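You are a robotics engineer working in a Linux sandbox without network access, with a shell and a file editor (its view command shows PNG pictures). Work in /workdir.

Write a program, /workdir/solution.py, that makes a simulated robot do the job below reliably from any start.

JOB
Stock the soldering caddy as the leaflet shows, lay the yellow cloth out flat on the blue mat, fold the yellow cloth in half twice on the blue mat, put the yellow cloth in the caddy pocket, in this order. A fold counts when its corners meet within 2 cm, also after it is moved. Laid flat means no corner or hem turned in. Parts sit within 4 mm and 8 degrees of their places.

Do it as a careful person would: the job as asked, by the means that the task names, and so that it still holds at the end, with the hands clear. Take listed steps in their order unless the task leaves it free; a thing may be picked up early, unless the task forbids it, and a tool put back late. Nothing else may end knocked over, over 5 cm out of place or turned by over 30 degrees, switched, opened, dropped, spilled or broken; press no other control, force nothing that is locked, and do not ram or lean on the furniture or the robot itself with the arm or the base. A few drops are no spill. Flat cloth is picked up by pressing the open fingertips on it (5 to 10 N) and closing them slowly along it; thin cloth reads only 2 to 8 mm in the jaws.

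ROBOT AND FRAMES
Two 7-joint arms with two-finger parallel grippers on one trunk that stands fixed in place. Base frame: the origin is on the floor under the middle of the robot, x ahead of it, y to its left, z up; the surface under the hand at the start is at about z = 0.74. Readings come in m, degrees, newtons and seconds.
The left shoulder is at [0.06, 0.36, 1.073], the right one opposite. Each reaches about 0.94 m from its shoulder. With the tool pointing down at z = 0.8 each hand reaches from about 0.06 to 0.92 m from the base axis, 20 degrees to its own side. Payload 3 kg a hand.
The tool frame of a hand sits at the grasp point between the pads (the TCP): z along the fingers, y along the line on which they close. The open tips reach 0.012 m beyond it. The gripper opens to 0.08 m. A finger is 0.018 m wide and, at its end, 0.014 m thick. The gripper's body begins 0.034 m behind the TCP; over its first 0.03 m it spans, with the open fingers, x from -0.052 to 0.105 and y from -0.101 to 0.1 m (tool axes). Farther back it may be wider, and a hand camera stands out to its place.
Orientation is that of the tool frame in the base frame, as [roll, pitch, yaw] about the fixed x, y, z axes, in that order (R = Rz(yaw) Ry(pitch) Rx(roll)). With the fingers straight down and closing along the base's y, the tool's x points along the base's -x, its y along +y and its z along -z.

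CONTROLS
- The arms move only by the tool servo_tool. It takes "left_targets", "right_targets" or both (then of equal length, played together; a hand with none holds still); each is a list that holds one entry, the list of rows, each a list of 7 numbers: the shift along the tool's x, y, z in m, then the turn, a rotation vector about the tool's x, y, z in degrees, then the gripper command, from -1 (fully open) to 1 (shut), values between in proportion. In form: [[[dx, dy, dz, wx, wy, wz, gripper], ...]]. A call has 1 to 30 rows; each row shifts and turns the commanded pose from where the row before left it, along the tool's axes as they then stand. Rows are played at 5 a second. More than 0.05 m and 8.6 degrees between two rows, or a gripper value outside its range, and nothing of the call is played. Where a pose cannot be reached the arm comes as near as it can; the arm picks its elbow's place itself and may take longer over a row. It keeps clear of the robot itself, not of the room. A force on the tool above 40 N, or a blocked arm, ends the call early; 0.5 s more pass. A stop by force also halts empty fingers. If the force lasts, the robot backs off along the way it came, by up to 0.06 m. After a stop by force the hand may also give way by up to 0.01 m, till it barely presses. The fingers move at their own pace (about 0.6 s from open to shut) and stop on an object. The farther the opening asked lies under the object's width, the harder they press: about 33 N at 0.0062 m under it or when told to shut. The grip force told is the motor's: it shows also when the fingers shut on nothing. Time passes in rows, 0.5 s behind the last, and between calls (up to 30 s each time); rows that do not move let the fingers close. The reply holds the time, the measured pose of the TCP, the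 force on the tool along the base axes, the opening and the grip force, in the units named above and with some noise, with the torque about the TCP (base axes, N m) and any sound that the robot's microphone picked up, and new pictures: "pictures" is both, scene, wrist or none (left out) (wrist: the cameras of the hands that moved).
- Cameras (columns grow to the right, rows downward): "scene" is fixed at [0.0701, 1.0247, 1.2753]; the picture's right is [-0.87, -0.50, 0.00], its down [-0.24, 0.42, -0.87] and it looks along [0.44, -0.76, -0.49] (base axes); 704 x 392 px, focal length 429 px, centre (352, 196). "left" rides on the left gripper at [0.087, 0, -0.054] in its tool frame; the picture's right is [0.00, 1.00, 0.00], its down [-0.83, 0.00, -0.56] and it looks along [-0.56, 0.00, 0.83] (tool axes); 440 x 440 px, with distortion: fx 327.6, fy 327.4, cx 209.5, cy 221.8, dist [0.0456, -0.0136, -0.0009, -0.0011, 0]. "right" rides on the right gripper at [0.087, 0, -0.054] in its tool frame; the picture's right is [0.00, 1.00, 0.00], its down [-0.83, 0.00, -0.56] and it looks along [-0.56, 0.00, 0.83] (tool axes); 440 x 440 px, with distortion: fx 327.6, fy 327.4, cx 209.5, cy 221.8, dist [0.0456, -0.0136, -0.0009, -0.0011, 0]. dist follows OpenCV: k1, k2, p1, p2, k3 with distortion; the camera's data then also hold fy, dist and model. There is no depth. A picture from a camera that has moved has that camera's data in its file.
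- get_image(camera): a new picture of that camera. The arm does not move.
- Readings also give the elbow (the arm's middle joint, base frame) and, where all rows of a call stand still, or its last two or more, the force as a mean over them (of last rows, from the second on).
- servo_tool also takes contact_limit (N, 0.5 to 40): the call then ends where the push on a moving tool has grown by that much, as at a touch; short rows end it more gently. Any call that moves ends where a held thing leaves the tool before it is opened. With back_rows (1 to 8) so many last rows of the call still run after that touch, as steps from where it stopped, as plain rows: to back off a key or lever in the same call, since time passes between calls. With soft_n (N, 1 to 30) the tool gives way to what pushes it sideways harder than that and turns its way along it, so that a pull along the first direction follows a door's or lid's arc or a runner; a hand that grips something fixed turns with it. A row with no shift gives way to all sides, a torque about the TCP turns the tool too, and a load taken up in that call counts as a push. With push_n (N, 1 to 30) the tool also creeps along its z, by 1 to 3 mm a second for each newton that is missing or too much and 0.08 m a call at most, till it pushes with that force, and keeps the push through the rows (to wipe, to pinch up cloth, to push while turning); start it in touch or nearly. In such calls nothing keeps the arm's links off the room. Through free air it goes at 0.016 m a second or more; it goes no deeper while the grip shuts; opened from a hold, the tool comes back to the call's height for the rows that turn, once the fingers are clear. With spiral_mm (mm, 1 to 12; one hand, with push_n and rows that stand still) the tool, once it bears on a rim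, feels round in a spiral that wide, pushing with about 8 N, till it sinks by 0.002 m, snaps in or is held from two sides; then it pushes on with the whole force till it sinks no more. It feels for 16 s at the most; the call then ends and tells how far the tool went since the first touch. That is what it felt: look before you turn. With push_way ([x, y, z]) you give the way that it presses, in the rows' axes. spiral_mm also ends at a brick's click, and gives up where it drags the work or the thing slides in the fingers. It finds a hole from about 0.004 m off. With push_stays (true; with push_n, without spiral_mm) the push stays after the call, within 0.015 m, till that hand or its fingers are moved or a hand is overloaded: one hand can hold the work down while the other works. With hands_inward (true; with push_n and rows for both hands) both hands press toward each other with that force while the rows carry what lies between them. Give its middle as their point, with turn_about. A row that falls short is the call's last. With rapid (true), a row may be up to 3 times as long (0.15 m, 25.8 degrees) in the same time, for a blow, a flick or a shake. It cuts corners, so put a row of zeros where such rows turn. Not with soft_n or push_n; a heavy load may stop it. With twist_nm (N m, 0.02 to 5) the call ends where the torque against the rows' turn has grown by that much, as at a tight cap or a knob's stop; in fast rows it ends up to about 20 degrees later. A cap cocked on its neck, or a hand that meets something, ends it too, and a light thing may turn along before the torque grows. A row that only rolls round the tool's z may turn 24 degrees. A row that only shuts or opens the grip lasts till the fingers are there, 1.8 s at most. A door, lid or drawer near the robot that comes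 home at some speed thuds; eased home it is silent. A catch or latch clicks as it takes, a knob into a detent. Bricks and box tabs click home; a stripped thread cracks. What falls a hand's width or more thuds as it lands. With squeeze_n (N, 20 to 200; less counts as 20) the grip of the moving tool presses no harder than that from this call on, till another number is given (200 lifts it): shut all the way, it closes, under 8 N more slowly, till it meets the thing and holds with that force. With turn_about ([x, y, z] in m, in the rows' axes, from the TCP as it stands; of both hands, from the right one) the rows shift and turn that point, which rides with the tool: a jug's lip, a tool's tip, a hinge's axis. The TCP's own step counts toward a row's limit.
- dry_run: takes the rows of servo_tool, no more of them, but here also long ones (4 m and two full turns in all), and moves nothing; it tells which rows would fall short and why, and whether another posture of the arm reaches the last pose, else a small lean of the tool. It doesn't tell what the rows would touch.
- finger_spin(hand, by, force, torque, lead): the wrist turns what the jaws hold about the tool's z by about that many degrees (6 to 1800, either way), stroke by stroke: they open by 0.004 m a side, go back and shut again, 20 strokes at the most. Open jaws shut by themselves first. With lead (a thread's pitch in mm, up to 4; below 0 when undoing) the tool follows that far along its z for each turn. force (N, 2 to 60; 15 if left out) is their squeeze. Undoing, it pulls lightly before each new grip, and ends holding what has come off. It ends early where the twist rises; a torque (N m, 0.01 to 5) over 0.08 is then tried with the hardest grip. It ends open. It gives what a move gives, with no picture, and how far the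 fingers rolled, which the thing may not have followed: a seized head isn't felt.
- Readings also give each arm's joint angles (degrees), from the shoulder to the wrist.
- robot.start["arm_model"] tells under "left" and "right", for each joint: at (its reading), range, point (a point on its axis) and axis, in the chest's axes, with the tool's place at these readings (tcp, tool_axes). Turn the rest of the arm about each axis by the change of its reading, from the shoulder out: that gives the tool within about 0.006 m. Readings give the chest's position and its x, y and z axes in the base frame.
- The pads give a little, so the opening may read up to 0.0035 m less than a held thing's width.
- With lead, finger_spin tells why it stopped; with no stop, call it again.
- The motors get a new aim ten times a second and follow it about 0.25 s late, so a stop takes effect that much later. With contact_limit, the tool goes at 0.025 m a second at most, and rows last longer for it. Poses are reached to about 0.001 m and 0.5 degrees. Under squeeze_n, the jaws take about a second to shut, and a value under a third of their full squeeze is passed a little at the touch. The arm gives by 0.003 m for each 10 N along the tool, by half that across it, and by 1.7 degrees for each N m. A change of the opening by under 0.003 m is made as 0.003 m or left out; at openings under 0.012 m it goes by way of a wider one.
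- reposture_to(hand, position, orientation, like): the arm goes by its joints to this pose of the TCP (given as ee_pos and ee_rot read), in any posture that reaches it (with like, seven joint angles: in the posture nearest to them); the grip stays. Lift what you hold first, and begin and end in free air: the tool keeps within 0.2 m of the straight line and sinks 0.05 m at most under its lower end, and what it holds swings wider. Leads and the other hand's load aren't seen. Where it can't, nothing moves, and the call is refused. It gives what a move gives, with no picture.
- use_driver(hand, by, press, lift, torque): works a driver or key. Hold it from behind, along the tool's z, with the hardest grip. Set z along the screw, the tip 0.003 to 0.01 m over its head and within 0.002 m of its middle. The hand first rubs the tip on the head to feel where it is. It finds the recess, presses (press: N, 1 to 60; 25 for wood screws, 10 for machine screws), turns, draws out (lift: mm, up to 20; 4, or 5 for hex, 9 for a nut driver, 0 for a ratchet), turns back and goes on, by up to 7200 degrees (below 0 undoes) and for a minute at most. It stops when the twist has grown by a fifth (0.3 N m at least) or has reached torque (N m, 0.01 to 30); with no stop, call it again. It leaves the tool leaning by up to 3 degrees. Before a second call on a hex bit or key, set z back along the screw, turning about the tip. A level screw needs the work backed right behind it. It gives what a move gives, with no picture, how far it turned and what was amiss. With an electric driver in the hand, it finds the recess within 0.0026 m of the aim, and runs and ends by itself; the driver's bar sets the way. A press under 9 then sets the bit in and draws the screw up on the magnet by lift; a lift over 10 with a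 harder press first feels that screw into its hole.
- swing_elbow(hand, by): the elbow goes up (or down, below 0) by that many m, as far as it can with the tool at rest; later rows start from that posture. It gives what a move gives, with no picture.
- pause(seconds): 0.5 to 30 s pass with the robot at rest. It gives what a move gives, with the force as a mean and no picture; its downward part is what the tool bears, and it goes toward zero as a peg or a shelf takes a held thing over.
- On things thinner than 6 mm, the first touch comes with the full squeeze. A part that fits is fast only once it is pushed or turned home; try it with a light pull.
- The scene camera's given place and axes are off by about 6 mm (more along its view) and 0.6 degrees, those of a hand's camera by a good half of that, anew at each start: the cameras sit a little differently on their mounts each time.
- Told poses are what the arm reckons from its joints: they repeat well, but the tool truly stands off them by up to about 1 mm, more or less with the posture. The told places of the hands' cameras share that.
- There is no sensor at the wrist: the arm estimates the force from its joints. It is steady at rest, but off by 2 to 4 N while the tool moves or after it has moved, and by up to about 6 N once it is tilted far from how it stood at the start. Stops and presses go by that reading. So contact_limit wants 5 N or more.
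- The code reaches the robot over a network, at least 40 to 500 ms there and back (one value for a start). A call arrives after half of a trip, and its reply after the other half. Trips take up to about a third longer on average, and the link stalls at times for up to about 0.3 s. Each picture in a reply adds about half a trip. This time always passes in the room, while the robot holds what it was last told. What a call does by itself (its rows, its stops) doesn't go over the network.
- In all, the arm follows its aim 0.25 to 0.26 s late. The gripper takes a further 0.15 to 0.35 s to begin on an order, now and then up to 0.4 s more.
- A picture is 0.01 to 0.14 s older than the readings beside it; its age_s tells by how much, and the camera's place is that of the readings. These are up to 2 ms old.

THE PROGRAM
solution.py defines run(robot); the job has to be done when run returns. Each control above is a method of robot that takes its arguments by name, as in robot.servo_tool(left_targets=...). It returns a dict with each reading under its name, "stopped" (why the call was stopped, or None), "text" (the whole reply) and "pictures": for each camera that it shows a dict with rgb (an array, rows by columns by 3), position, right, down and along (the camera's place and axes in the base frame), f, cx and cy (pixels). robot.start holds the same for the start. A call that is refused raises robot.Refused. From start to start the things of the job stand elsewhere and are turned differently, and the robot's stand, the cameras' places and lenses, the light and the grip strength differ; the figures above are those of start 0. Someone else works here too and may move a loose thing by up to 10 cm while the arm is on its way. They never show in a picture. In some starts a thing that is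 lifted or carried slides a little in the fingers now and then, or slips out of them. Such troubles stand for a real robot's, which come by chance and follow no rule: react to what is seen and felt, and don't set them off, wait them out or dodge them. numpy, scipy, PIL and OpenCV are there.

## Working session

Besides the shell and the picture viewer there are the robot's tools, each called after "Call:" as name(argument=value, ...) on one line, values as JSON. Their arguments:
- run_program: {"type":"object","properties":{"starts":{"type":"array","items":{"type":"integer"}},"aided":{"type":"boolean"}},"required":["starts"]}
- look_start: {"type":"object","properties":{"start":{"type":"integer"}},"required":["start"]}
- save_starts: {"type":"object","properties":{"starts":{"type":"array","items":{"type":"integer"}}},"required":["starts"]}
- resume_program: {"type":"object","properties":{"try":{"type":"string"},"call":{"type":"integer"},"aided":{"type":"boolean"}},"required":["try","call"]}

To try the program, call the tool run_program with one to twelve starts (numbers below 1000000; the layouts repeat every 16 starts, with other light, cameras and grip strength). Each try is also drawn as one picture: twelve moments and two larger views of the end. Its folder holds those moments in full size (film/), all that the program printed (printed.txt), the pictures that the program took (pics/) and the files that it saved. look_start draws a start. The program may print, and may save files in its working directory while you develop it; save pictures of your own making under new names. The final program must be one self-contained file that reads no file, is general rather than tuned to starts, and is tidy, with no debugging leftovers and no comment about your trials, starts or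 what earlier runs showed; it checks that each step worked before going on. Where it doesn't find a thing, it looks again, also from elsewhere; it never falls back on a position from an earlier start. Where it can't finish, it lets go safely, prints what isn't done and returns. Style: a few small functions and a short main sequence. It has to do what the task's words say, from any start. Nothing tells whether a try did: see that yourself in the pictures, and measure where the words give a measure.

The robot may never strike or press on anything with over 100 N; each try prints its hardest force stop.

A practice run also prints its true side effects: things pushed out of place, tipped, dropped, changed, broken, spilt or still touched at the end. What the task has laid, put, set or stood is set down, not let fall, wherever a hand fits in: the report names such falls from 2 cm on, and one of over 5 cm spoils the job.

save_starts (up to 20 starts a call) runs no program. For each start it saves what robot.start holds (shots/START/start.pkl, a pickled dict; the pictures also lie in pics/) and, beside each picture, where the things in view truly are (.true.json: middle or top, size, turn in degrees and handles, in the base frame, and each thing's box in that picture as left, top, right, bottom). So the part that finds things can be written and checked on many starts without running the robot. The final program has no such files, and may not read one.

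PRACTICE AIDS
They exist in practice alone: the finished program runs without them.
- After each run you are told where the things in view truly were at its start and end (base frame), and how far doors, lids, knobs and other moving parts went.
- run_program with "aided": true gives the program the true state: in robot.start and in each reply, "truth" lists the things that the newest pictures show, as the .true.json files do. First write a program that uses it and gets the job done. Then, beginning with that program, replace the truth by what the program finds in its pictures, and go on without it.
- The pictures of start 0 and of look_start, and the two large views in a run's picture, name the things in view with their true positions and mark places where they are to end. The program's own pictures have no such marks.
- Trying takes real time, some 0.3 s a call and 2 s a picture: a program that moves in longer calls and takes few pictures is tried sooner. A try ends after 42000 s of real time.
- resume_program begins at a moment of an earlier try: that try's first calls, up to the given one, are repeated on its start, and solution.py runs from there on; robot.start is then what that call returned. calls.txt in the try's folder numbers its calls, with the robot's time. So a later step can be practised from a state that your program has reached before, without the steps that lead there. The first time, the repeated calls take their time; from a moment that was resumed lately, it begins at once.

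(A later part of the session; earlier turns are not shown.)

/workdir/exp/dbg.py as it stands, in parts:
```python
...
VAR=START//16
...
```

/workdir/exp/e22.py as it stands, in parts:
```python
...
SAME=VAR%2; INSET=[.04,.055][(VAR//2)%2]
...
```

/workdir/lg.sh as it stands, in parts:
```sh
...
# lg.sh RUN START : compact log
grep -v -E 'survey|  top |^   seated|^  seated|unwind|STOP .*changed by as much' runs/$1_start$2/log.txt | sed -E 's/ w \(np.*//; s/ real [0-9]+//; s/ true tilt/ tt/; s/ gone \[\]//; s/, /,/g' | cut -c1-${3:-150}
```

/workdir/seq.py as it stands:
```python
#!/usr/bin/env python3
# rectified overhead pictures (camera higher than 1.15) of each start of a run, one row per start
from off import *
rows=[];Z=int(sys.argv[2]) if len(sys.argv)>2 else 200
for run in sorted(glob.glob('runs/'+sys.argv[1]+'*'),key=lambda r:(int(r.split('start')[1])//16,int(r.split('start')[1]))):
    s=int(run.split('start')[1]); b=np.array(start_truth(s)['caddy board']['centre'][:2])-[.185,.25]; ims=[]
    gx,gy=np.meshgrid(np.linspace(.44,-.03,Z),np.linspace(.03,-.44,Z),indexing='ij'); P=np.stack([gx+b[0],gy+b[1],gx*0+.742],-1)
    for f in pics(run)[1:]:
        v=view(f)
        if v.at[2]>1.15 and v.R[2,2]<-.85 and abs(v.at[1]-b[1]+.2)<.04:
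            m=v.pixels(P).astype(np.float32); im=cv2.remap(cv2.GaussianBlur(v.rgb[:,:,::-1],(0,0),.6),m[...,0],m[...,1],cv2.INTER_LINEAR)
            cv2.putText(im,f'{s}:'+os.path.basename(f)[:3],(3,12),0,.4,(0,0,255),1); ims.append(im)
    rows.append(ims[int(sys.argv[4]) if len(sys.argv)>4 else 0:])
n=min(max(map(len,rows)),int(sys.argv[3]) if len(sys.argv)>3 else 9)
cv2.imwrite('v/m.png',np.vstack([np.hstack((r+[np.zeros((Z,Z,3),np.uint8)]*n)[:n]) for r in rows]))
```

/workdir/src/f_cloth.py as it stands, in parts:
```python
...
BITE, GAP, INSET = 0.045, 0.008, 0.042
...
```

Call:
run_program(starts=[515,520,525,528,533,538,545,548,551,562,566,575], aided=true)

```text
start 515: the program ran to its end; ended at 433 s after 183 calls; force stops 1, the hardest at 58 N; side effects: none; picture: runs/033_start515/film.png
truly, at the start (base frame, m): cleaner bottle middle [0.581, 0.386, 0.796], turned -90.0 degrees; flux bottle middle [0.676, 0.287, 0.754], turned 89.0 degrees; solder paste jar middle [0.514, 0.46, 0.757], turned 4.0 degrees; solder tube middle [0.579, 0.439, 0.779], turned 136.0 degrees; tip tinner pot middle [0.454, 0.431, 0.764], turned -66.0 degrees; solder mask bottle middle [0.436, 0.347, 0.786], turned -58.0 degrees; swab box middle [0.502, 0.327, 0.788], turned 70.0 degrees; braid box middle [0.372, 0.38, 0.776], turned -116.0 degrees; yellow cloth middle [0.447, -0.254, 0.762], its own corners [[0.544, -0.235, 0.741], [0.485, -0.3, 0.741], [0.408, -0.291, 0.741], [0.458, -0.149, 0.76]], 22% lying open; blue mat top [0.695, 0.095, 0.74], turned 90.0 degrees; caddy pocket top [0.485, 0.041, 0.754], turned -90.0 degrees; caddy leaflet middle [0.793, -0.002, 0.873], turned -83.0 degrees; soldering caddy middle [0.485, 0.104, 0.761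], turned -90.0 degrees; caddy board middle [0.485, 0.17, 0.75], turned -90.0 degrees
truly, at the end (base frame, m): cleaner bottle middle [0.581, 0.386, 0.796], turned -90.0 degrees; flux bottle middle [0.676, 0.287, 0.754], turned 89.0 degrees; solder paste jar middle [0.514, 0.46, 0.757], turned 4.0 degrees; solder tube middle [0.579, 0.439, 0.779], turned 136.0 degrees; tip tinner pot middle [0.454, 0.431, 0.764], turned -66.0 degrees; solder mask bottle middle [0.436, 0.347, 0.786], turned -58.0 degrees; swab box middle [0.502, 0.327, 0.788], turned 70.0 degrees; braid box middle [0.372, 0.38, 0.776], turned -116.0 degrees; yellow cloth middle [0.442, 0.012, 0.767], its own corners [[0.39, 0.115, 0.755], [0.386, 0.098, 0.762], [0.342, -0.075, 0.741], [0.444, -0.085, 0.767]], 30% lying open; blue mat top [0.695, 0.095, 0.74], turned 90.0 degrees; caddy pocket top [0.485, 0.041, 0.754], turned -90.0 degrees; soldering caddy middle [0.485, 0.104, 0.761], turned -90.0 degrees; caddy board middle [0.485, 0.17, 0.75], turned -90.0 degrees; caddy leaflet middle [0.793, -0.002, 0.873], turned -83.0 degrees
truly, parts that move: brown carton left top flap turns from 90 (shut) to 0 (open) degrees: 0 at the start, 0 to 0 on the way, 0 at the end

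start 520: the program ran to its end; ended at 488 s after 199 calls; force stops 0; side effects: none; picture: runs/033_start520/film.png
truly, at the start (base frame, m): cleaner bottle middle [0.539, 0.45, 0.796], turned 8.0 degrees; flux bottle middle [0.589, 0.323, 0.78], turned 11.0 degrees; solder paste jar middle [0.375, 0.45, 0.772], turned 70.0 degrees; solder tube middle [0.449, 0.485, 0.779], turned -25.0 degrees; tip tinner pot middle [0.49, 0.373, 0.767], turned -20.0 degrees; solder mask bottle middle [0.256, 0.371, 0.752], turned -89.0 degrees; swab box middle [0.391, 0.367, 0.788], turned 5.0 degrees; braid box middle [0.262, 0.426, 0.749], turned 95.0 degrees; yellow cloth middle [0.496, -0.202, 0.757], its own corners [[0.587, -0.156, 0.749], [0.549, -0.227, 0.741], [0.441, -0.249, 0.741], [0.394, -0.144, 0.741]], 25% lying open; blue mat top [0.645, 0.145, 0.74], turned 90.0 degrees; caddy pocket top [0.435, 0.091, 0.754], turned -90.0 degrees; soldering caddy middle [0.435, 0.154, 0.761], turned -90.0 degrees; caddy leaflet middle [0.751, 0.06, 0.873], turned -98.0 degrees; caddy board middle [0.435, 0.22, 0.75], turned -90.0 degrees
truly, at the end (base frame, m): flux bottle middle [0.589, 0.323, 0.78], turned 11.0 degrees; solder paste jar middle [0.375, 0.45, 0.772], turned 70.0 degrees; solder tube middle [0.449, 0.485, 0.779], turned -25.0 degrees; tip tinner pot middle [0.49, 0.373, 0.767], turned -20.0 degrees; solder mask bottle middle [0.256, 0.371, 0.752], turned -89.0 degrees; swab box middle [0.391, 0.367, 0.788], turned 5.0 degrees; braid box middle [0.262, 0.426, 0.749], turned 95.0 degrees; yellow cloth middle [0.408, 0.085, 0.765], its own corners [[0.372, 0.159, 0.755], [0.352, 0.158, 0.763], [0.334, 0.162, 0.772], [0.355,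 0.144, 0.762]], 25% lying open; blue mat top [0.645, 0.145, 0.74], turned 90.0 degrees; caddy pocket top [0.435, 0.091, 0.754], turned -90.0 degrees; soldering caddy middle [0.435, 0.154, 0.761], turned -90.0 degrees; caddy board middle [0.435, 0.22, 0.75], turned -90.0 degrees; caddy leaflet middle [0.751, 0.06, 0.873], turned -98.0 degrees
truly, parts that move: brown carton left bottom flap turns from 90 (shut) to 0 (open) degrees: 0 at the start, 0 to 0 on the way, 0 at the end; brown carton front bottom flap turns from 90 (shut) to 0 (open) degrees: 0 at the start, 0 to 0 on the way, 0 at the end; brown carton left top flap turns from 90 (shut) to 0 (open) degrees: 0 at the start, 0 to 0 on the way, 0 at the end

start 525: the program ran to its end; ended at 524 s after 196 calls; force stops 0; side effects: none; picture: runs/033_start525/film.png
truly, at the start (base frame, m): cleaner bottle middle [0.745, 0.403, 0.76], turned 88.0 degrees; flux bottle middle [0.685, 0.239, 0.78], turned 94.0 degrees; solder paste jar middle [0.537, 0.326, 0.772], turned -156.0 degrees; solder tube middle [0.42, 0.435, 0.779], turned 99.0 degrees; tip tinner pot middle [0.505, 0.386, 0.767], turned -90.0 degrees; solder mask bottle middle [0.614, 0.414, 0.786], turned 162.0 degrees; swab box middle [0.432, 0.38, 0.788], turned -47.0 degrees; braid box middle [0.441, 0.32, 0.776], turned -90.0 degrees; yellow cloth middle [0.567, -0.191, 0.759], its own corners [[0.673, -0.179, 0.741], [0.602, -0.247, 0.741], [0.518, -0.182, 0.741], [0.623, -0.124, 0.755]], 27% lying open; blue mat top [0.745, 0.095, 0.74], turned 90.0 degrees; caddy pocket top [0.535, 0.041, 0.754], turned -90.0 degrees; soldering caddy middle [0.535, 0.104, 0.761], turned -90.0 degrees; caddy board middle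 [0.535, 0.17, 0.75], turned -90.0 degrees; caddy leaflet middle [0.871, 0.167, 0.873], turned -91.0 degrees
truly, at the end (base frame, m): cleaner bottle middle [0.745, 0.403, 0.76], turned 88.0 degrees; flux bottle middle [0.685, 0.239, 0.78], turned 94.0 degrees; solder paste jar middle [0.537, 0.326, 0.772], turned -156.0 degrees; tip tinner pot middle [0.505, 0.386, 0.767], turned -90.0 degrees; solder mask bottle middle [0.614, 0.414, 0.786], turned 162.0 degrees; swab box middle [0.432, 0.38, 0.788], turned -47.0 degrees; braid box middle [0.441, 0.32, 0.776], turned -90.0 degrees; yellow cloth middle [0.494, 0.005, 0.771], its own corners [[0.431, 0.111, 0.773], [0.417, -0.092, 0.743], [0.549, -0.092, 0.741], [0.455, 0.07, 0.755]], 33% lying open; blue mat top [0.745, 0.095, 0.74], turned 90.0 degrees; caddy pocket top [0.535, 0.041, 0.754], turned -90.0 degrees; soldering caddy middle [0.535, 0.104, 0.761], turned -90.0 degrees; caddy board middle [0.535, 0.17, 0.75], turned -90.0 degrees; caddy leaflet middle [0.871, 0.167, 0.873], turned -91.0 degrees
truly, parts that move: brown carton left top flap turns from 90 (shut) to 0 (open) degrees: 0 at the start, 0 to 0 on the way, 0 at the end

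start 528: the program ran to its end; ended at 468 s after 164 calls; force stops 1, the hardest at 61 N; side effects: none; picture: runs/033_start528/film.png
truly, at the start (base frame, m): cleaner bottle middle [0.698, 0.386, 0.796], turned -94.0 degrees; flux bottle middle [0.765, 0.28, 0.78], turned 42.0 degrees; solder paste jar middle [0.619, 0.386, 0.772], turned -90.0 degrees; solder tube middle [0.535, 0.329, 0.789], turned -87.0 degrees; tip tinner pot middle [0.555, 0.386, 0.767], turned -90.0 degrees; solder mask bottle middle [0.407, 0.283, 0.752], turned 90.0 degrees; swab box middle [0.486, 0.417, 0.788], turned 84.0 degrees; braid box middle [0.491, 0.32, 0.776], turned -90.0 degrees; yellow cloth middle [0.544, -0.3, 0.756], its own corners [[0.636, -0.247, 0.742], [0.602, -0.327, 0.741], [0.504, -0.332, 0.741], [0.467, -0.223, 0.741]], 32% lying open; blue mat top [0.795, 0.095, 0.74], turned 90.0 degrees; caddy pocket top [0.585, 0.041, 0.754], turned -90.0 degrees; soldering caddy middle [0.585, 0.104, 0.761], turned -90.0 degrees; caddy board middle [0.585, 0.17, 0.75], turned -90.0 degrees; caddy leaflet middle [0.909, -0.014, 0.873], turned -92.0 degrees
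truly, at the end (base frame, m): cleaner bottle middle [0.698, 0.386, 0.796], turned -94.0 degrees; flux bottle middle [0.765, 0.28, 0.78], turned 42.0 degrees; solder paste jar middle [0.619, 0.386, 0.772], turned -90.0 degrees; solder tube middle [0.535, 0.329, 0.789], turned -87.0 degrees; tip tinner pot middle [0.555, 0.386, 0.767], turned -90.0 degrees; solder mask bottle middle [0.407, 0.283, 0.752], turned 90.0 degrees; swab box middle [0.486, 0.417, 0.788], turned 84.0 degrees; braid box middle [0.491, 0.32, 0.776], turned -90.0 degrees; yellow cloth middle [0.628, -0.309, 0.746], its own corners [[0.504, -0.455, 0.741], [0.782, -0.376, 0.741], [0.757, -0.155, 0.746], [0.557, -0.243, 0.741]], 72% lying open; blue mat top [0.795, 0.095, 0.74], turned 90.0 degrees; caddy pocket top [0.585, 0.041, 0.754], turned -90.0 degrees; logger box middle [0.525, -0.61, 0.76], turned -87.0 degrees; servo box middle [0.685, -0.61, 0.757], turned -87.0 degrees; brown carton left bottom flap middle [0.485, -0.77, 0.748], turned to 0.0 degrees (shut 90.0, open 0.0); brown carton left top flap middle [0.645, -0.77, 0.748], turned to 0.0 degrees (shut 90.0, open 0.0); brown carton front bottom flap middle [0.481, -0.805, 0.742], turned to 0.0 degrees (shut 90.0, open 0.0)
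truly, parts that move: brown carton left top flap turns from 90 (shut) to 0 (open) degrees: 0 at the start, 0 to 0 on the way, 0 at the end; brown carton front top flap turns from 90 (shut) to 0 (open) degrees: 0 at the start, 0 to 0 on the way, 0 at the end; brown carton left bottom flap turns from 90 (shut) to 0 (open) degrees: 0 at the start, 0 to 0 on the way, 0 at the end; brown carton front bottom flap turns from 90 (shut) to 0 (open) degrees: 0 at the start, 0 to 0 on the way, 0 at the end
UNFINISHED the cloth could not be laid flat

start 533: the program ran to its end; ended at 436 s after 157 calls; force stops 2, the hardest at 62 N; side effects: none; picture: runs/033_start533/film.png
truly, at the start (base frame, m): cleaner bottle middle [0.585, 0.415, 0.796], turned -73.0 degrees; flux bottle middle [0.634, 0.287, 0.78], turned 59.0 degrees; solder paste jar middle [0.483, 0.384, 0.772], turned -107.0 degrees; solder tube middle [0.386, 0.319, 0.789], turned -96.0 degrees; tip tinner pot middle [0.334, 0.278, 0.763], turned -179.0 degrees; solder mask bottle middle [0.54, 0.324, 0.786], turned -116.0 degrees; swab box middle [0.38, 0.496, 0.761], turned 19.0 degrees; braid box middle [0.356, 0.384, 0.776], turned -178.0 degrees; yellow cloth middle [0.423, -0.243, 0.759], its own corners [[0.526, -0.217, 0.741], [0.47, -0.289, 0.741], [0.378, -0.267, 0.741], [0.434, -0.158, 0.785]], 27% lying open; blue mat top [0.695, 0.095, 0.74], turned 90.0 degrees; caddy pocket top [0.485, 0.041, 0.754], turned -90.0 degrees; soldering caddy middle [0.485, 0.104, 0.761], turned -90.0 degrees; caddy board middle [0.485, 0.17, 0.75], turned -90.0 degrees; caddy leaflet middle [0.821, 0.151, 0.873], turned -98.0 degrees
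truly, at the end (base frame, m): cleaner bottle middle [0.585, 0.415, 0.796], turned -73.0 degrees; flux bottle middle [0.634, 0.287, 0.78], turned 59.0 degrees; solder paste jar middle [0.483, 0.384, 0.772], turned -107.0 degrees; solder tube middle [0.386, 0.319, 0.789], turned -96.0 degrees; tip tinner pot middle [0.334, 0.278, 0.763], turned -179.0 degrees; solder mask bottle middle [0.54, 0.324, 0.786], turned -116.0 degrees; swab box middle [0.38, 0.496, 0.761], turned 19.0 degrees; braid box middle [0.356, 0.384, 0.776], turned -178.0 degrees; yellow cloth middle [0.543, -0.25, 0.743], its own corners [[0.684, -0.384, 0.741], [0.428, -0.387, 0.758], [0.391, -0.113, 0.741], [0.655, -0.102, 0.741]], 91% lying open; blue mat top [0.695, 0.095, 0.74], turned 90.0 degrees; caddy pocket top [0.485, 0.041, 0.754], turned -90.0 degrees; caddy leaflet middle [0.821, 0.151, 0.873], turned -98.0 degrees; soldering caddy middle [0.485, 0.104, 0.761], turned -90.0 degrees; caddy board middle [0.485, 0.17, 0.75], turned -90.0 degrees; carton leaflet middle [0.894, -0.75, 0.873], turned -90.0 degrees
truly, parts that move: brown carton left bottom flap turns from 90 (shut) to 0 (open) degrees: 0 at the start, 0 to 0 on the way, 0 at the end; brown carton left wall turns from 90 (shut) to 0 (open) degrees: 2 at the start, 2 to 2 on the way, 2 at the end; brown carton front bottom flap turns from 90 (shut) to 0 (open) degrees: 0 at the start, 0 to 0 on the way, 0 at the end; brown carton left top flap turns from 90 (shut) to 0 (open) degrees: 0 at the start, 0 to 0 on the way, 0 at the end
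UNFINISHED the cloth could not be laid flat

start 538: the program ran to its end; ended at 427 s after 156 calls; force stops 1, the hardest at 51 N; side effects: none; picture: runs/033_start538/film.png
truly, at the start (base frame, m): cleaner bottle middle [0.579, 0.349, 0.796], turned -91.0 degrees; flux bottle middle [0.681, 0.302, 0.754], turned -89.0 degrees; solder paste jar middle [0.512, 0.286, 0.772], turned -163.0 degrees; solder tube middle [0.526, 0.421, 0.75], turned 0.0 degrees; tip tinner pot middle [0.332, 0.237, 0.763], turned 77.0 degrees; solder mask bottle middle [0.303, 0.314, 0.752], turned -90.0 degrees; swab box middle [0.42, 0.268, 0.788], turned -129.0 degrees; braid box middle [0.471, 0.389, 0.766], turned -160.0 degrees; yellow cloth middle [0.463, -0.244, 0.758], its own corners [[0.574, -0.269, 0.743], [0.504, -0.306, 0.741], [0.412, -0.228, 0.741], [0.5, -0.181, 0.761]], 28% lying open; blue mat top [0.695, 0.045, 0.74], turned 90.0 degrees; caddy pocket top [0.485, -0.009, 0.754], turned -90.0 degrees; caddy leaflet middle [0.807, 0.129, 0.873], turned -93.0 degrees; soldering caddy middle [0.485, 0.054, 0.761], turned -90.0 degrees; caddy board middle [0.485, 0.12, 0.75], turned -90.0 degrees
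truly, at the end (base frame, m): cleaner bottle middle [0.579, 0.349, 0.796], turned -91.0 degrees; flux bottle middle [0.681, 0.302, 0.754], turned -89.0 degrees; solder paste jar middle [0.512, 0.286, 0.772], turned -163.0 degrees; solder tube middle [0.526, 0.421, 0.75], turned 0.0 degrees; braid box middle [0.471, 0.389, 0.766], turned -160.0 degrees; yellow cloth middle [0.503, -0.373, 0.746], its own corners [[0.699, -0.463, 0.755], [0.427, -0.462, 0.743], [0.407, -0.205, 0.755], [0.416, -0.458, 0.745]], 48% lying open; blue mat top [0.695, 0.045, 0.74], turned 90.0 degrees; caddy pocket top [0.485, -0.009, 0.754], turned -90.0 degrees; servo box middle [0.585, -0.66, 0.757], turned -87.0 degrees; soldering caddy middle [0.485, 0.054, 0.761], turned -90.0 degrees; caddy board middle [0.485, 0.12, 0.75], turned -90.0 degrees; brown carton left bottom flap middle [0.385, -0.82, 0.748], turned to 0.0 degrees (shut 90.0, open 0.0); brown carton left wall middle [0.465, -0.82, 0.748], turned to 2.0 degrees (shut 90.0, open 0.0); brown carton left top flap middle [0.545, -0.82, 0.748], turned to 0.0 degrees (shut 90.0, open 0.0); brown carton middle [0.465, -0.855, 0.742], turned -90.0 degrees; brown carton front top flap middle [0.549, -0.855, 0.742], turned to 0.0 degrees (shut 90.0, open 0.0)
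truly, parts that move: brown carton left bottom flap turns from 90 (shut) to 0 (open) degrees: 0 at the start, 0 to 0 on the way, 0 at the end; brown carton left wall turns from 90 (shut) to 0 (open) degrees: 2 at the start, 2 to 2 on the way, 2 at the end; brown carton left top flap turns from 90 (shut) to 0 (open) degrees: 0 at the start, 0 to 0 on the way, 0 at the end; brown carton front top flap turns from 90 (shut) to 0 (open) degrees: 0 at the start, 0 to 0 on the way, 0 at the end
UNFINISHED the cloth could not be laid flat

start 545: the program ran to its end; ended at 357 s after 143 calls; force stops 1, the hardest at 60 N; side effects: none; picture: runs/033_start545/film.png
truly, at the start (base frame, m): cleaner bottle middle [0.62, 0.485, 0.796], turned 93.0 degrees; flux bottle middle [0.615, 0.404, 0.79], turned -68.0 degrees; solder paste jar middle [0.519, 0.408, 0.772], turned -145.0 degrees; solder tube middle [0.556, 0.461, 0.789], turned -54.0 degrees; tip tinner pot middle [0.533, 0.529, 0.765], turned -121.0 degrees; solder mask bottle middle [0.408, 0.534, 0.776], turned 127.0 degrees; swab box middle [0.638, 0.538, 0.778], turned 165.0 degrees; braid box middle [0.36, 0.431, 0.749], turned -52.0 degrees; yellow cloth middle [0.592, -0.141, 0.757], its own corners [[0.702, -0.122, 0.744], [0.647, -0.193, 0.741], [0.547, -0.156, 0.741], [0.551, -0.037, 0.741]], 28% lying open; blue mat top [0.745, 0.195, 0.74], turned 90.0 degrees; caddy pocket top [0.535, 0.141, 0.754], turned -90.0 degrees; soldering caddy middle [0.535, 0.204, 0.761], turned -90.0 degrees; caddy board middle [0.535, 0.27, 0.75], turned -90.0 degrees; caddy leaflet middle [0.871, 0.162, 0.873], turned -104.0 degrees
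truly, at the end (base frame, m): cleaner bottle middle [0.62, 0.485, 0.796], turned 93.0 degrees; flux bottle middle [0.615, 0.404, 0.79], turned -68.0 degrees; solder paste jar middle [0.519, 0.408, 0.772], turned -145.0 degrees; solder tube middle [0.556, 0.461, 0.789], turned -54.0 degrees; tip tinner pot middle [0.533, 0.529, 0.765], turned -121.0 degrees; solder mask bottle middle [0.408, 0.534, 0.776], turned 127.0 degrees; swab box middle [0.638, 0.538, 0.778], turned 165.0 degrees; braid box middle [0.36, 0.431, 0.749], turned -52.0 degrees; yellow cloth middle [0.534, -0.266, 0.751], its own corners [[0.662, -0.415, 0.743], [0.536, -0.221, 0.75], [0.52, -0.14, 0.742], [0.568, -0.228, 0.764]], 27% lying open; blue mat top [0.745, 0.195, 0.74], turned 90.0 degrees; caddy pocket top [0.535, 0.141, 0.754], turned -90.0 degrees; servo box middle [0.635, -0.51, 0.757], turned -87.0 degrees; logger box middle [0.475, -0.51, 0.76], turned -87.0 degrees; brown carton left top flap middle [0.595, -0.67, 0.748], turned to 0.0 degrees (shut 90.0, open 0.0); brown carton left bottom flap middle [0.435, -0.67, 0.748], turned to 0.0 degrees (shut 90.0, open 0.0); soldering caddy middle [0.535, 0.204, 0.761], turned -90.0 degrees
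truly, parts that move: brown carton left bottom flap turns from 90 (shut) to 0 (open) degrees: 0 at the start, 0 to 0 on the way, 0 at the end; brown carton left top flap turns from 90 (shut) to 0 (open) degrees: 0 at the start, 0 to 0 on the way, 0 at the end; brown carton front bottom flap turns from 90 (shut) to 0 (open) degrees: 0 at the start, 0 to 0 on the way, 0 at the end
UNFINISHED the cloth could not be laid flat

start 548: the program ran to its end; ended at 484 s after 172 calls; force stops 9, the hardest at 51 N; side effects: none; picture: runs/033_start548/film.png
truly, at the start (base frame, m): cleaner bottle middle [0.535, 0.547, 0.76], turned -11.0 degrees; flux bottle middle [0.585, 0.339, 0.78], turned -31.0 degrees; solder paste jar middle [0.469, 0.436, 0.772], turned -90.0 degrees; solder tube middle [0.492, 0.521, 0.75], turned 180.0 degrees; tip tinner pot middle [0.376, 0.491, 0.762], turned 155.0 degrees; solder mask bottle middle [0.308, 0.431, 0.786], turned -23.0 degrees; swab box middle [0.26, 0.533, 0.761], turned -48.0 degrees; braid box middle [0.28, 0.377, 0.772], turned 175.0 degrees; yellow cloth middle [0.441, -0.191, 0.756], its own corners [[0.527, -0.11, 0.743], [0.511, -0.207, 0.741], [0.411, -0.235, 0.741], [0.356, -0.118, 0.751]], 32% lying open; blue mat top [0.645, 0.145, 0.74], turned 90.0 degrees; caddy pocket top [0.435, 0.091, 0.754], turned -90.0 degrees; caddy leaflet middle [0.772, 0.101, 0.873], turned -106.0 degrees; soldering caddy middle [0.435, 0.154, 0.761], turned -90.0 degrees; caddy board middle [0.435, 0.22, 0.75], turned -90.0 degrees
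truly, at the end (base frame, m): cleaner bottle middle [0.535, 0.547, 0.76], turned -11.0 degrees; flux bottle middle [0.585, 0.339, 0.78], turned -31.0 degrees; solder paste jar middle [0.469, 0.436, 0.772], turned -90.0 degrees; solder tube middle [0.492, 0.521, 0.75], turned 180.0 degrees; tip tinner pot middle [0.376, 0.491, 0.762], turned 155.0 degrees; solder mask bottle middle [0.308, 0.431, 0.786], turned -23.0 degrees; swab box middle [0.26, 0.533, 0.761], turned -48.0 degrees; braid box middle [0.28, 0.377, 0.772], turned 175.0 degrees; yellow cloth middle [0.475, -0.243, 0.744], its own corners [[0.331, -0.151, 0.741], [0.417, -0.379, 0.741], [0.639, -0.362, 0.745], [0.592, -0.075, 0.741]], 90% lying open; blue mat top [0.645, 0.145, 0.74], turned 90.0 degrees; caddy pocket top [0.435, 0.091, 0.754], turned -90.0 degrees; logger box middle [0.375, -0.56, 0.76], turned -87.0 degrees; servo box middle [0.535, -0.56, 0.757], turned -87.0 degrees; brown carton left top flap middle [0.495, -0.72, 0.748], turned to 0.0 degrees (shut 90.0, open 0.0); soldering caddy middle [0.435, 0.154, 0.761], turned -90.0 degrees; caddy board middle [0.435, 0.22, 0.75], turned -90.0 degrees
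truly, parts that move: brown carton back top flap turns from 90 (shut) to 0 (open) degrees: 0 at the start, 0 to 0 on the way, 0 at the end; brown carton left top flap turns from 90 (shut) to 0 (open) degrees: 0 at the start, 0 to 0 on the way, 0 at the end; brown carton left bottom flap turns from 90 (shut) to 0 (open) degrees: 0 at the start, 0 to 0 on the way, 0 at the end; brown carton front top flap turns from 90 (shut) to 0 (open) degrees: 0 at the start, 0 to 0 on the way, 0 at the end; brown carton front bottom flap turns from 90 (shut) to 0 (open) degrees: 0 at the start, 0 to 0 on the way, 0 at the end
UNFINISHED the cloth could not be laid flat

start 551: the program ran to its end; ended at 364 s after 152 calls; force stops 0; side effects: none; picture: runs/033_start551/film.png
truly, at the start (base frame, m): cleaner bottle middle [0.609, 0.383, 0.796], turned 0.0 degrees; flux bottle middle [0.635, 0.264, 0.78], turned -74.0 degrees; solder paste jar middle [0.462, 0.419, 0.772], turned -36.0 degrees; solder tube middle [0.504, 0.303, 0.789], turned 1.0 degrees; tip tinner pot middle [0.452, 0.328, 0.767], turned -155.0 degrees; solder mask bottle middle [0.296, 0.262, 0.752], turned 92.0 degrees; swab box middle [0.401, 0.405, 0.788], turned 99.0 degrees; braid box middle [0.37, 0.355, 0.776], turned -12.0 degrees; yellow cloth middle [0.539, -0.231, 0.759], its own corners [[0.642, -0.227, 0.755], [0.581, -0.289, 0.741], [0.487, -0.235, 0.741], [0.551, -0.141, 0.741]], 25% lying open; blue mat top [0.695, 0.095, 0.74], turned 90.0 degrees; caddy pocket top [0.485, 0.041, 0.754], turned -90.0 degrees; caddy leaflet middle [0.812, 0.01, 0.873], turned -83.0 degrees; soldering caddy middle [0.485, 0.104, 0.761], turned -90.0 degrees; caddy board middle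 [0.485, 0.17, 0.75], turned -90.0 degrees
truly, at the end (base frame, m): flux bottle middle [0.635, 0.264, 0.78], turned -74.0 degrees; solder tube middle [0.504, 0.303, 0.789], turned 1.0 degrees; tip tinner pot middle [0.452, 0.328, 0.767], turned -155.0 degrees; solder mask bottle middle [0.296, 0.262, 0.752], turned 92.0 degrees; swab box middle [0.401, 0.405, 0.788], turned 99.0 degrees; yellow cloth middle [0.435, -0.003, 0.769], its own corners [[0.404, 0.105, 0.755], [0.467, -0.117, 0.741], [0.312, -0.084, 0.746], [0.387, 0.095, 0.755]], 34% lying open; blue mat top [0.695, 0.095, 0.74], turned 90.0 degrees; caddy pocket top [0.485, 0.041, 0.754], turned -90.0 degrees; soldering caddy middle [0.485, 0.104, 0.761], turned -90.0 degrees; caddy board middle [0.485, 0.17, 0.75], turned -90.0 degrees; caddy leaflet middle [0.812, 0.01, 0.873], turned -83.0 degrees
truly, parts that move: brown carton left bottom flap turns from 90 (shut) to 0 (open) degrees: 0 at the start, 0 to 0 on the way, 0 at the end; brown carton left top flap turns from 90 (shut) to 0 (open) degrees: 0 at the start, 0 to 0 on the way, 0 at the end; brown carton front bottom flap turns from 90 (shut) to 0 (open) degrees: 0 at the start, 0 to 0 on the way, 0 at the end; brown carton left wall turns from 90 (shut) to 0 (open) degrees: 2 at the start, 2 to 2 on the way, 2 at the end

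start 562: the program ran to its end; ended at 342 s after 142 calls; force stops 0; side effects: none; picture: runs/033_start562/film.png
truly, at the start (base frame, m): cleaner bottle middle [0.662, 0.561, 0.796], turned 57.0 degrees; flux bottle middle [0.697, 0.436, 0.78], turned -138.0 degrees; solder paste jar middle [0.571, 0.524, 0.772], turned -102.0 degrees; solder tube middle [0.462, 0.589, 0.779], turned 14.0 degrees; tip tinner pot middle [0.505, 0.536, 0.767], turned -90.0 degrees; solder mask bottle middle [0.591, 0.586, 0.776], turned 178.0 degrees; swab box middle [0.417, 0.637, 0.752], turned 169.0 degrees; braid box middle [0.359, 0.456, 0.749], turned 122.0 degrees; yellow cloth middle [0.565, -0.078, 0.758], its own corners [[0.669, -0.064, 0.745], [0.614, -0.122, 0.741], [0.529, -0.1, 0.741], [0.509, 0.001, 0.741]], 29% lying open; blue mat top [0.745, 0.245, 0.74], turned 90.0 degrees; caddy pocket top [0.535, 0.191, 0.754], turned -90.0 degrees; soldering caddy middle [0.535, 0.254, 0.761], turned -90.0 degrees; caddy board middle [0.535, 0.32, 0.75], turned -90.0 degrees
truly, at the end (base frame, m): cleaner bottle middle [0.662, 0.561, 0.796], turned 57.0 degrees; flux bottle middle [0.697, 0.436, 0.78], turned -138.0 degrees; solder paste jar middle [0.571, 0.524, 0.772], turned -102.0 degrees; solder tube middle [0.462, 0.589, 0.779], turned 14.0 degrees; tip tinner pot middle [0.505, 0.536, 0.767], turned -90.0 degrees; solder mask bottle middle [0.591, 0.586, 0.776], turned 178.0 degrees; swab box middle [0.417, 0.637, 0.752], turned 169.0 degrees; braid box middle [0.359, 0.456, 0.749], turned 122.0 degrees; yellow cloth middle [0.498, 0.16, 0.771], its own corners [[0.485, 0.291, 0.757], [0.479, 0.254, 0.755], [0.505, 0.047, 0.741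], [0.388, 0.105, 0.742]], 33% lying open; blue mat top [0.745, 0.245, 0.74], turned 90.0 degrees; caddy pocket top [0.535, 0.191, 0.754], turned -90.0 degrees; soldering caddy middle [0.535, 0.254, 0.761], turned -90.0 degrees; caddy board middle [0.535, 0.32, 0.75], turned -90.0 degrees; caddy leaflet middle [0.862, 0.332, 0.873], turned -91.0 degrees
truly, parts that move: brown carton left bottom flap turns from 90 (shut) to 0 (open) degrees: 0 at the start, 0 to 0 on the way, 0 at the end; brown carton left wall turns from 90 (shut) to 0 (open) degrees: 2 at the start, 2 to 2 on the way, 2 at the end; brown carton back wall turns from 90 (shut) to 0 (open) degrees: 178 at the start, 178 to 178 on the way, 178 at the end; brown carton left top flap turns from 90 (shut) to 0 (open) degrees: 0 at the start, 0 to 0 on the way, 0 at the end

start 566: the program ran to its end; ended at 444 s after 167 calls; force stops 1, the hardest at 45 N; side effects: none; picture: runs/033_start566/film.png
truly, at the start (base frame, m): cleaner bottle middle [0.718, 0.423, 0.76], turned -42.0 degrees; flux bottle middle [0.688, 0.24, 0.78], turned 131.0 degrees; solder paste jar middle [0.372, 0.405, 0.757], turned -141.0 degrees; solder tube middle [0.61, 0.346, 0.789], turned 146.0 degrees; tip tinner pot middle [0.572, 0.274, 0.767], turned 154.0 degrees; solder mask bottle middle [0.484, 0.261, 0.786], turned -13.0 degrees; swab box middle [0.529, 0.35, 0.788], turned -70.0 degrees; braid box middle [0.476, 0.35, 0.776], turned -70.0 degrees; yellow cloth middle [0.498, -0.24, 0.76], its own corners [[0.6, -0.233, 0.742], [0.534, -0.287, 0.741], [0.444, -0.23, 0.741], [0.542, -0.165, 0.749]], 24% lying open; blue mat top [0.745, 0.045, 0.74], turned 90.0 degrees; caddy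 pocket top [0.535, -0.009, 0.754], turned -90.0 degrees; soldering caddy middle [0.535, 0.054, 0.761], turned -90.0 degrees; caddy board middle [0.535, 0.12, 0.75], turned -90.0 degrees; caddy leaflet middle [0.87, 0.009, 0.873], turned -92.0 degrees
truly, at the end (base frame, m): cleaner bottle middle [0.718, 0.423, 0.76], turned -42.0 degrees; flux bottle middle [0.688, 0.24, 0.78], turned 131.0 degrees; solder paste jar middle [0.372, 0.405, 0.757], turned -141.0 degrees; solder tube middle [0.61, 0.346, 0.789], turned 146.0 degrees; tip tinner pot middle [0.572, 0.274, 0.767], turned 154.0 degrees; solder mask bottle middle [0.484, 0.261, 0.786], turned -13.0 degrees; swab box middle [0.529, 0.35, 0.788], turned -70.0 degrees; braid box middle [0.476, 0.35, 0.776], turned -70.0 degrees; yellow cloth middle [0.508, -0.324, 0.743], its own corners [[0.636, -0.442, 0.741], [0.367, -0.468, 0.754], [0.365, -0.182, 0.752], [0.642, -0.193, 0.741]], 89% lying open; blue mat top [0.745, 0.045, 0.74], turned 90.0 degrees; caddy pocket top [0.535, -0.009, 0.754], turned -90.0 degrees; servo box middle [0.635, -0.66, 0.757], turned -87.0 degrees; caddy leaflet middle [0.87, 0.009, 0.873], turned -92.0 degrees; logger box middle [0.475, -0.66, 0.76], turned -87.0 degrees; soldering caddy middle [0.535, 0.054, 0.761], turned -90.0 degrees; caddy board middle [0.535, 0.12, 0.75], turned -90.0 degrees
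truly, parts that move: brown carton left bottom flap turns from 90 (shut) to 0 (open) degrees: 0 at the start, 0 to 0 on the way, 0 at the end; brown carton left wall turns from 90 (shut) to 0 (open) degrees: 2 at the start, 2 to 2 on the way, 2 at the end; brown carton left top flap turns from 90 (shut) to 0 (open) degrees: 0 at the start, 0 to 0 on the way, 0 at the end
UNFINISHED the cloth could not be laid flat

start 575: the program ran to its end; ended at 509 s after 204 calls; force stops 1, the hardest at 50 N; side effects: none; picture: runs/033_start575/film.png
truly, at the start (base frame, m): cleaner bottle middle [0.528, 0.49, 0.76], turned -178.0 degrees; flux bottle middle [0.613, 0.294, 0.78], turned -179.0 degrees; solder paste jar middle [0.462, 0.368, 0.772], turned -2.0 degrees; solder tube middle [0.469, 0.32, 0.789], turned -90.0 degrees; tip tinner pot middle [0.405, 0.386, 0.767], turned -90.0 degrees; solder mask bottle middle [0.252, 0.348, 0.752], turned 90.0 degrees; swab box middle [0.3, 0.476, 0.752], turned 47.0 degrees; braid box middle [0.341, 0.32, 0.776], turned -90.0 degrees; yellow cloth middle [0.385, -0.214, 0.756], its own corners [[0.501, -0.205, 0.743], [0.434, -0.26, 0.741], [0.289, -0.224, 0.741], [0.328, -0.104, 0.741]], 31% lying open; blue mat top [0.645, 0.095, 0.74], turned 90.0 degrees; caddy pocket top [0.435, 0.041, 0.754], turned -90.0 degrees; soldering caddy middle [0.435, 0.104, 0.761], turned -90.0 degrees; caddy board middle [0.435, 0.17, 0.75], turned -90.0 degrees; caddy leaflet middle [0.758, 0.18, 0.873], turned -86.0 degrees
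truly, at the end (base frame, m): cleaner bottle middle [0.528, 0.49, 0.76], turned -178.0 degrees; flux bottle middle [0.613, 0.294, 0.78], turned -179.0 degrees; solder paste jar middle [0.462, 0.368, 0.772], turned -2.0 degrees; solder tube middle [0.469, 0.32, 0.789], turned -90.0 degrees; tip tinner pot middle [0.405, 0.386, 0.767], turned -90.0 degrees; solder mask bottle middle [0.252, 0.348, 0.752], turned 90.0 degrees; swab box middle [0.3, 0.476, 0.752], turned 47.0 degrees; braid box middle [0.341, 0.32, 0.776], turned -90.0 degrees; yellow cloth middle [0.409, 0.014, 0.77], its own corners [[0.388, 0.083, 0.755], [0.366, 0.114, 0.761], [0.328, -0.085, 0.743], [0.426, -0.078, 0.774]], 29% lying open; blue mat top [0.645, 0.095, 0.74], turned 90.0 degrees; caddy pocket top [0.435, 0.041, 0.754], turned -90.0 degrees; soldering caddy middle [0.435, 0.104, 0.761], turned -90.0 degrees; caddy board middle [0.435, 0.17, 0.75], turned -90.0 degrees; caddy leaflet middle [0.758, 0.18, 0.873], turned -86.0 degrees
truly, parts that move: brown carton left wall turns from 90 (shut) to 0 (open) degrees: 2 at the start, 2 to 2 on the way, 2 at the end; brown carton left top flap turns from 90 (shut) to 0 (open) degrees: 0 at the start, 0 to 0 on the way, 0 at the end; brown carton left bottom flap turns from 90 (shut) to 0 (open) degrees: 0 at the start, 0 to 0 on the way, 0 at the end
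```

```bash
cd /workdir
for s in 515 520 525 551 562 575; do echo == $s; grep -E "^FLAT gaps|corners rel|lower-top|^TWICE|rel T1|^POCKET|^nudged|Ridge|Pinch 4|STOP.*limit" runs/033_start$s/log.txt | sed -E 's/ xy \[\[.*\]\] z/ z/; s/ t [0-9.]+ real.*\| l [^w]*/ /; s/\| r [^w]*//; s/ t [0-9.]+ real [0-9]+//; s/\.0([],])/\1/g; s/ \(the readings.*//; s/stopped in row//; s/the force on the tool passed its limit//' | awk '/^FLAT/{f=1} f' | cut -c1-170; done
```

```text
== 515
FLAT gaps [267, 279, 280, 282, 378, 405] z [7, 2, 1, 18] top 18 open 0.95
  corners rel [[-141, 142], [125, 133], [143, -146], [-136, -140]]
pinched Ridge 1 stretch [0.21 0.05] w 0.0032 w 0.0024
  lower-top [[-17, -19], [-1, -2]] size [0.294, 0.1474] rel [[68, 147], [51, 129], [66, -148], [67, -146]]
nudged [ 0.499 -0.298] by [ 0.015 -0.01 ] w 0.0
  lower-top [[-18, -17], [-1, -3]] size [0.2939, 0.1465] rel [[67, 146], [49, 129], [66, -148], [67, -145]]
nudged [ 0.498 -0.298] by [ 0.015 -0.01 ] w 0.0
  lower-top [[-16, -13], [2, -6]] size [0.2934, 0.1472] rel [[65, 143], [49, 130], [67, -147], [64, -141]]
nudged [ 0.499 -0.299] by [ 0.014 -0.009] w 0.0
  lower-top [[-16, -13], [2, -6]] size [0.2932, 0.147] rel [[65, 143], [49, 129], [67, -148], [64, -141]]
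pinched Ridge 2 stretch [0.18 0.06] w 0.0021 w 0.0021
TWICE gaps [4, 81, 104, 108, 110, 113] z [3, 2, 7, 1] top 30 open 0.32
  size [0.1897, 0.1583] rel T1 L1 L2 T2 [[-53, 76], [-37, -33], [-113, -9], [-51, 79]]
pinched Pinch 4 stretch [0.05] w 0.0073
POCKET gaps [19, 106, 180, 192, 196, 208] z [15, 22, 1, 27] top 55 open 0.3
== 520
FLAT gaps [280, 281, 290, 292, 396, 413] z [4, 10, 12, 1] top 16 open 0.97
  corners rel [[-143, 147], [147, 140], [153, -140], [-139, -134]]
pinched Ridge 1 stretch [0.14 0.04] w 0.0028 w 0.0025
  lower-top [[26, -21], [4, -21]] size [0.2979, 0.1504] rel [[42, 157], [68, 136], [68, -150], [64, -129]]
nudged [ 0.482 -0.121] by [-0.015  0.008] w 0.0
  lower-top [[12, -20], [3, -21]] size [0.2981, 0.1472] rel [[54, 158], [66, 138], [68, -149], [66, -127]]
nudged [ 0.443 -0.326] by [ 0.006 -0.003] w 0.0
  lower-top [[12, -18], [6, -19]] size [0.2982, 0.1473] rel [[54, 155], [67, 137], [67, -149], [61, -130]]
pinched Ridge 2 stretch [0.12 0.06] w 0.0044 w 0.0022
TWICE gaps [12, 13, 19, 21, 23, 29] z [1, 8, 1, 9] top 29 open 0.26
  size [0.1552, 0.1434] rel T1 L1 L2 T2 [[-45, 71], [-63, 69], [-74, 73], [-59, 58]]
pinched Pinch 4 stretch [0.05] w 0.0029
POCKET gaps [14, 21, 22, 24, 29, 42] z [15, 23, 32, 22] top 48 open 0.25
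== 525
FLAT gaps [272, 278, 286, 287, 396, 399] z [10, 15, 1, 7] top 25 open 0.92
  corners rel [[-141, 141], [146, 135], [140, -137], [-138, -145]]
pinched Ridge 1 stretch [0.21 0.09] w 0.0028 w 0.0028
  lower-top [[-1, -1], [-3, 1]] size [0.2868, 0.1452] rel [[70, 143], [70, 142], [58, -150], [61, -150]]
nudged [ 0.534 -0.286] by [ 0.009 -0.006] w 0.0
  lower-top [[-1, -0], [-3, -1]] size [0.2866, 0.1444] rel [[70, 143], [69, 143], [58, -149], [61, -149]]
nudged [ 0.533 -0.286] by [ 0.009 -0.006] w 0.0
  lower-top [[-1, -0], [-3, -1]] size [0.2869, 0.144] rel [[71, 143], [69, 142], [58, -149], [61, -149]]
nudged [ 0.534 -0.286] by [ 0.009 -0.006] w 0.0
  lower-top [[-1, 1], [-2, 0]] size [0.2865, 0.1447] rel [[69, 143], [68, 143], [60, -148], [62, -148]]
pinched Ridge 2 stretch [0.19 0.1 ] w 0.0022 w 0.0031
TWICE gaps [13, 46, 46, 61, 67, 77] z [10, 16, 1, 1] top 36 open 0.27
  size [0.1563, 0.1501] rel T1 L1 L2 T2 [[-58, 68], [-32, 7], [-85, 33], [-65, 75]]
pinched Pinch 4 stretch [0.09] w 0.0022
POCKET gaps [51, 132, 167, 188, 206, 237] z [33, 3, 1, 15] top 70 open 0.33
== 551
FLAT gaps [284, 285, 290, 292, 406, 408] z [9, 3, 9, 6] top 14 open 0.98
  corners rel [[-138, 144], [147, 143], [151, -141], [-141, -146]]
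pinched Ridge 1 stretch [0.21 0.06] w 0.0029 w 0.0026
  lower-top [[1, 10], [33, 11]] size [0.2958, 0.1494] rel [[67, 135], [68, 146], [73, -145], [39, -156]]
nudged [ 0.392 -0.343] by [-0.02   0.014] w 0.0
  lower-top [[-8, 9], [9, 10]] size [0.2974, 0.1455] rel [[71, 140], [63, 149], [72, -143], [63, -152]]
nudged [ 0.551 -0.212] by [ 0.014 -0.01 ] w 0.0
  lower-top [[-1, 6], [10, 7]] size [0.2964, 0.1464] rel [[69, 140], [68, 145], [70, -146], [60, -153]]
nudged [ 0.555 -0.214] by [ 0.008 -0.006] w 0.0
  lower-top [[9, 4], [11, 3]] size [0.2954, 0.1472] rel [[60, 142], [69, 145], [70, -146], [59, -150]]
pinched Ridge 2 stretch [0.17 0.06] w 0.0015 w 0.002
TWICE gaps [6, 86, 92, 98, 102, 107] z [4, 5, 1, 3] top 37 open 0.3
  size [0.1811, 0.1551] rel T1 L1 L2 T2 [[-44, 76], [-17, -7], [-114, 3], [-42, 82]]
pinched Pinch 4 stretch [0.05] w 0.0022
POCKET gaps [20, 159, 194, 210, 227, 231] z [15, 1, 6, 15] top 64 open 0.34
== 562
FLAT gaps [276, 290, 292, 293, 405, 409] z [2, 1, 1, 11] top 16 open 0.95
  corners rel [[-134, 147], [158, 139], [153, -137], [-137, -146]]
pinched Ridge 1 stretch [0.13 0.08] w 0.0029 w 0.0026
  lower-top [[29, 4], [32, 5]] size [0.2915, 0.1551] rel [[48, 145], [77, 149], [78, -144], [47, -149]]
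nudged [ 0.525 -0.099] by [-0.014  0.016] w 0.0
  lower-top [[14, 4], [19, 4]] size [0.2921, 0.1469] rel [[56, 145], [70, 149], [71, -145], [52, -149]]
nudged [ 0.52  -0.093] by [-0.005  0.006] w 0.0
  lower-top [[8, 6], [14, 5]] size [0.2921, 0.1456] rel [[61, 145], [69, 150], [71, -144], [57, -149]]
pinched Ridge 2 stretch [0.07 0.12] w 0.0039 w 0.0041
TWICE gaps [17, 68, 82, 94, 97, 99] z [2, 1, 1, 1] top 43 open 0.29
  size [0.1727, 0.1454] rel T1 L1 L2 T2 [[-20, 92], [-9, -2], [-90, 50], [-37, 92]]
pinched Pinch 4 stretch [0.18] w 0.0036
POCKET gaps [38, 131, 175, 209, 210, 245] z [17, 15, 1, 2] top 72 open 0.33
== 575
FLAT gaps [278, 284, 285, 288, 395, 408] z [7, 17, 1, 5] top 18 open 0.96
  corners rel [[-142, 144], [146, 143], [150, -141], [-135, -134]]
pinched Ridge 1 stretch [0.22 0.04] w 0.0026 w 0.0024
  lower-top [[-4, -0], [10, -7]] size [0.2925, 0.1471] rel [[69, 146], [65, 146], [69, -147], [59, -140]]
nudged [ 0.557 -0.214] by [ 0.011 -0.007] w 0.0
  lower-top [[12, -6], [10, -12]] size [0.293, 0.1475] rel [[54, 149], [65, 143], [71, -148], [61, -136]]
pinched Ridge 2 stretch [0.18 0.07] w 0.0031 w 0.0022
TWICE gaps [19, 80, 81, 92, 100, 108] z [1, 18, 5, 7] top 33 open 0.31
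  size [0.1841, 0.165] rel T1 L1 L2 T2 [[-54, 73], [-23, -0], [-115, -6], [-46, 77]]
pinched Pinch 4 stretch [0.06] w 0.0037
POCKET gaps [38, 103, 167, 179, 202, 203] z [15, 21, 3, 34] top 60 open 0.29
```

```bash
cd /workdir && sed -i 's/abs(v.at\[1\]-b\[1\]+.2)<.04/v.at[2]>1.18 and abs(v.at[1]-b[1]+.2)<.04/' seq.py && ./seq.py 033 160 9 1 2>/dev/null
```

```text
(no output)
```

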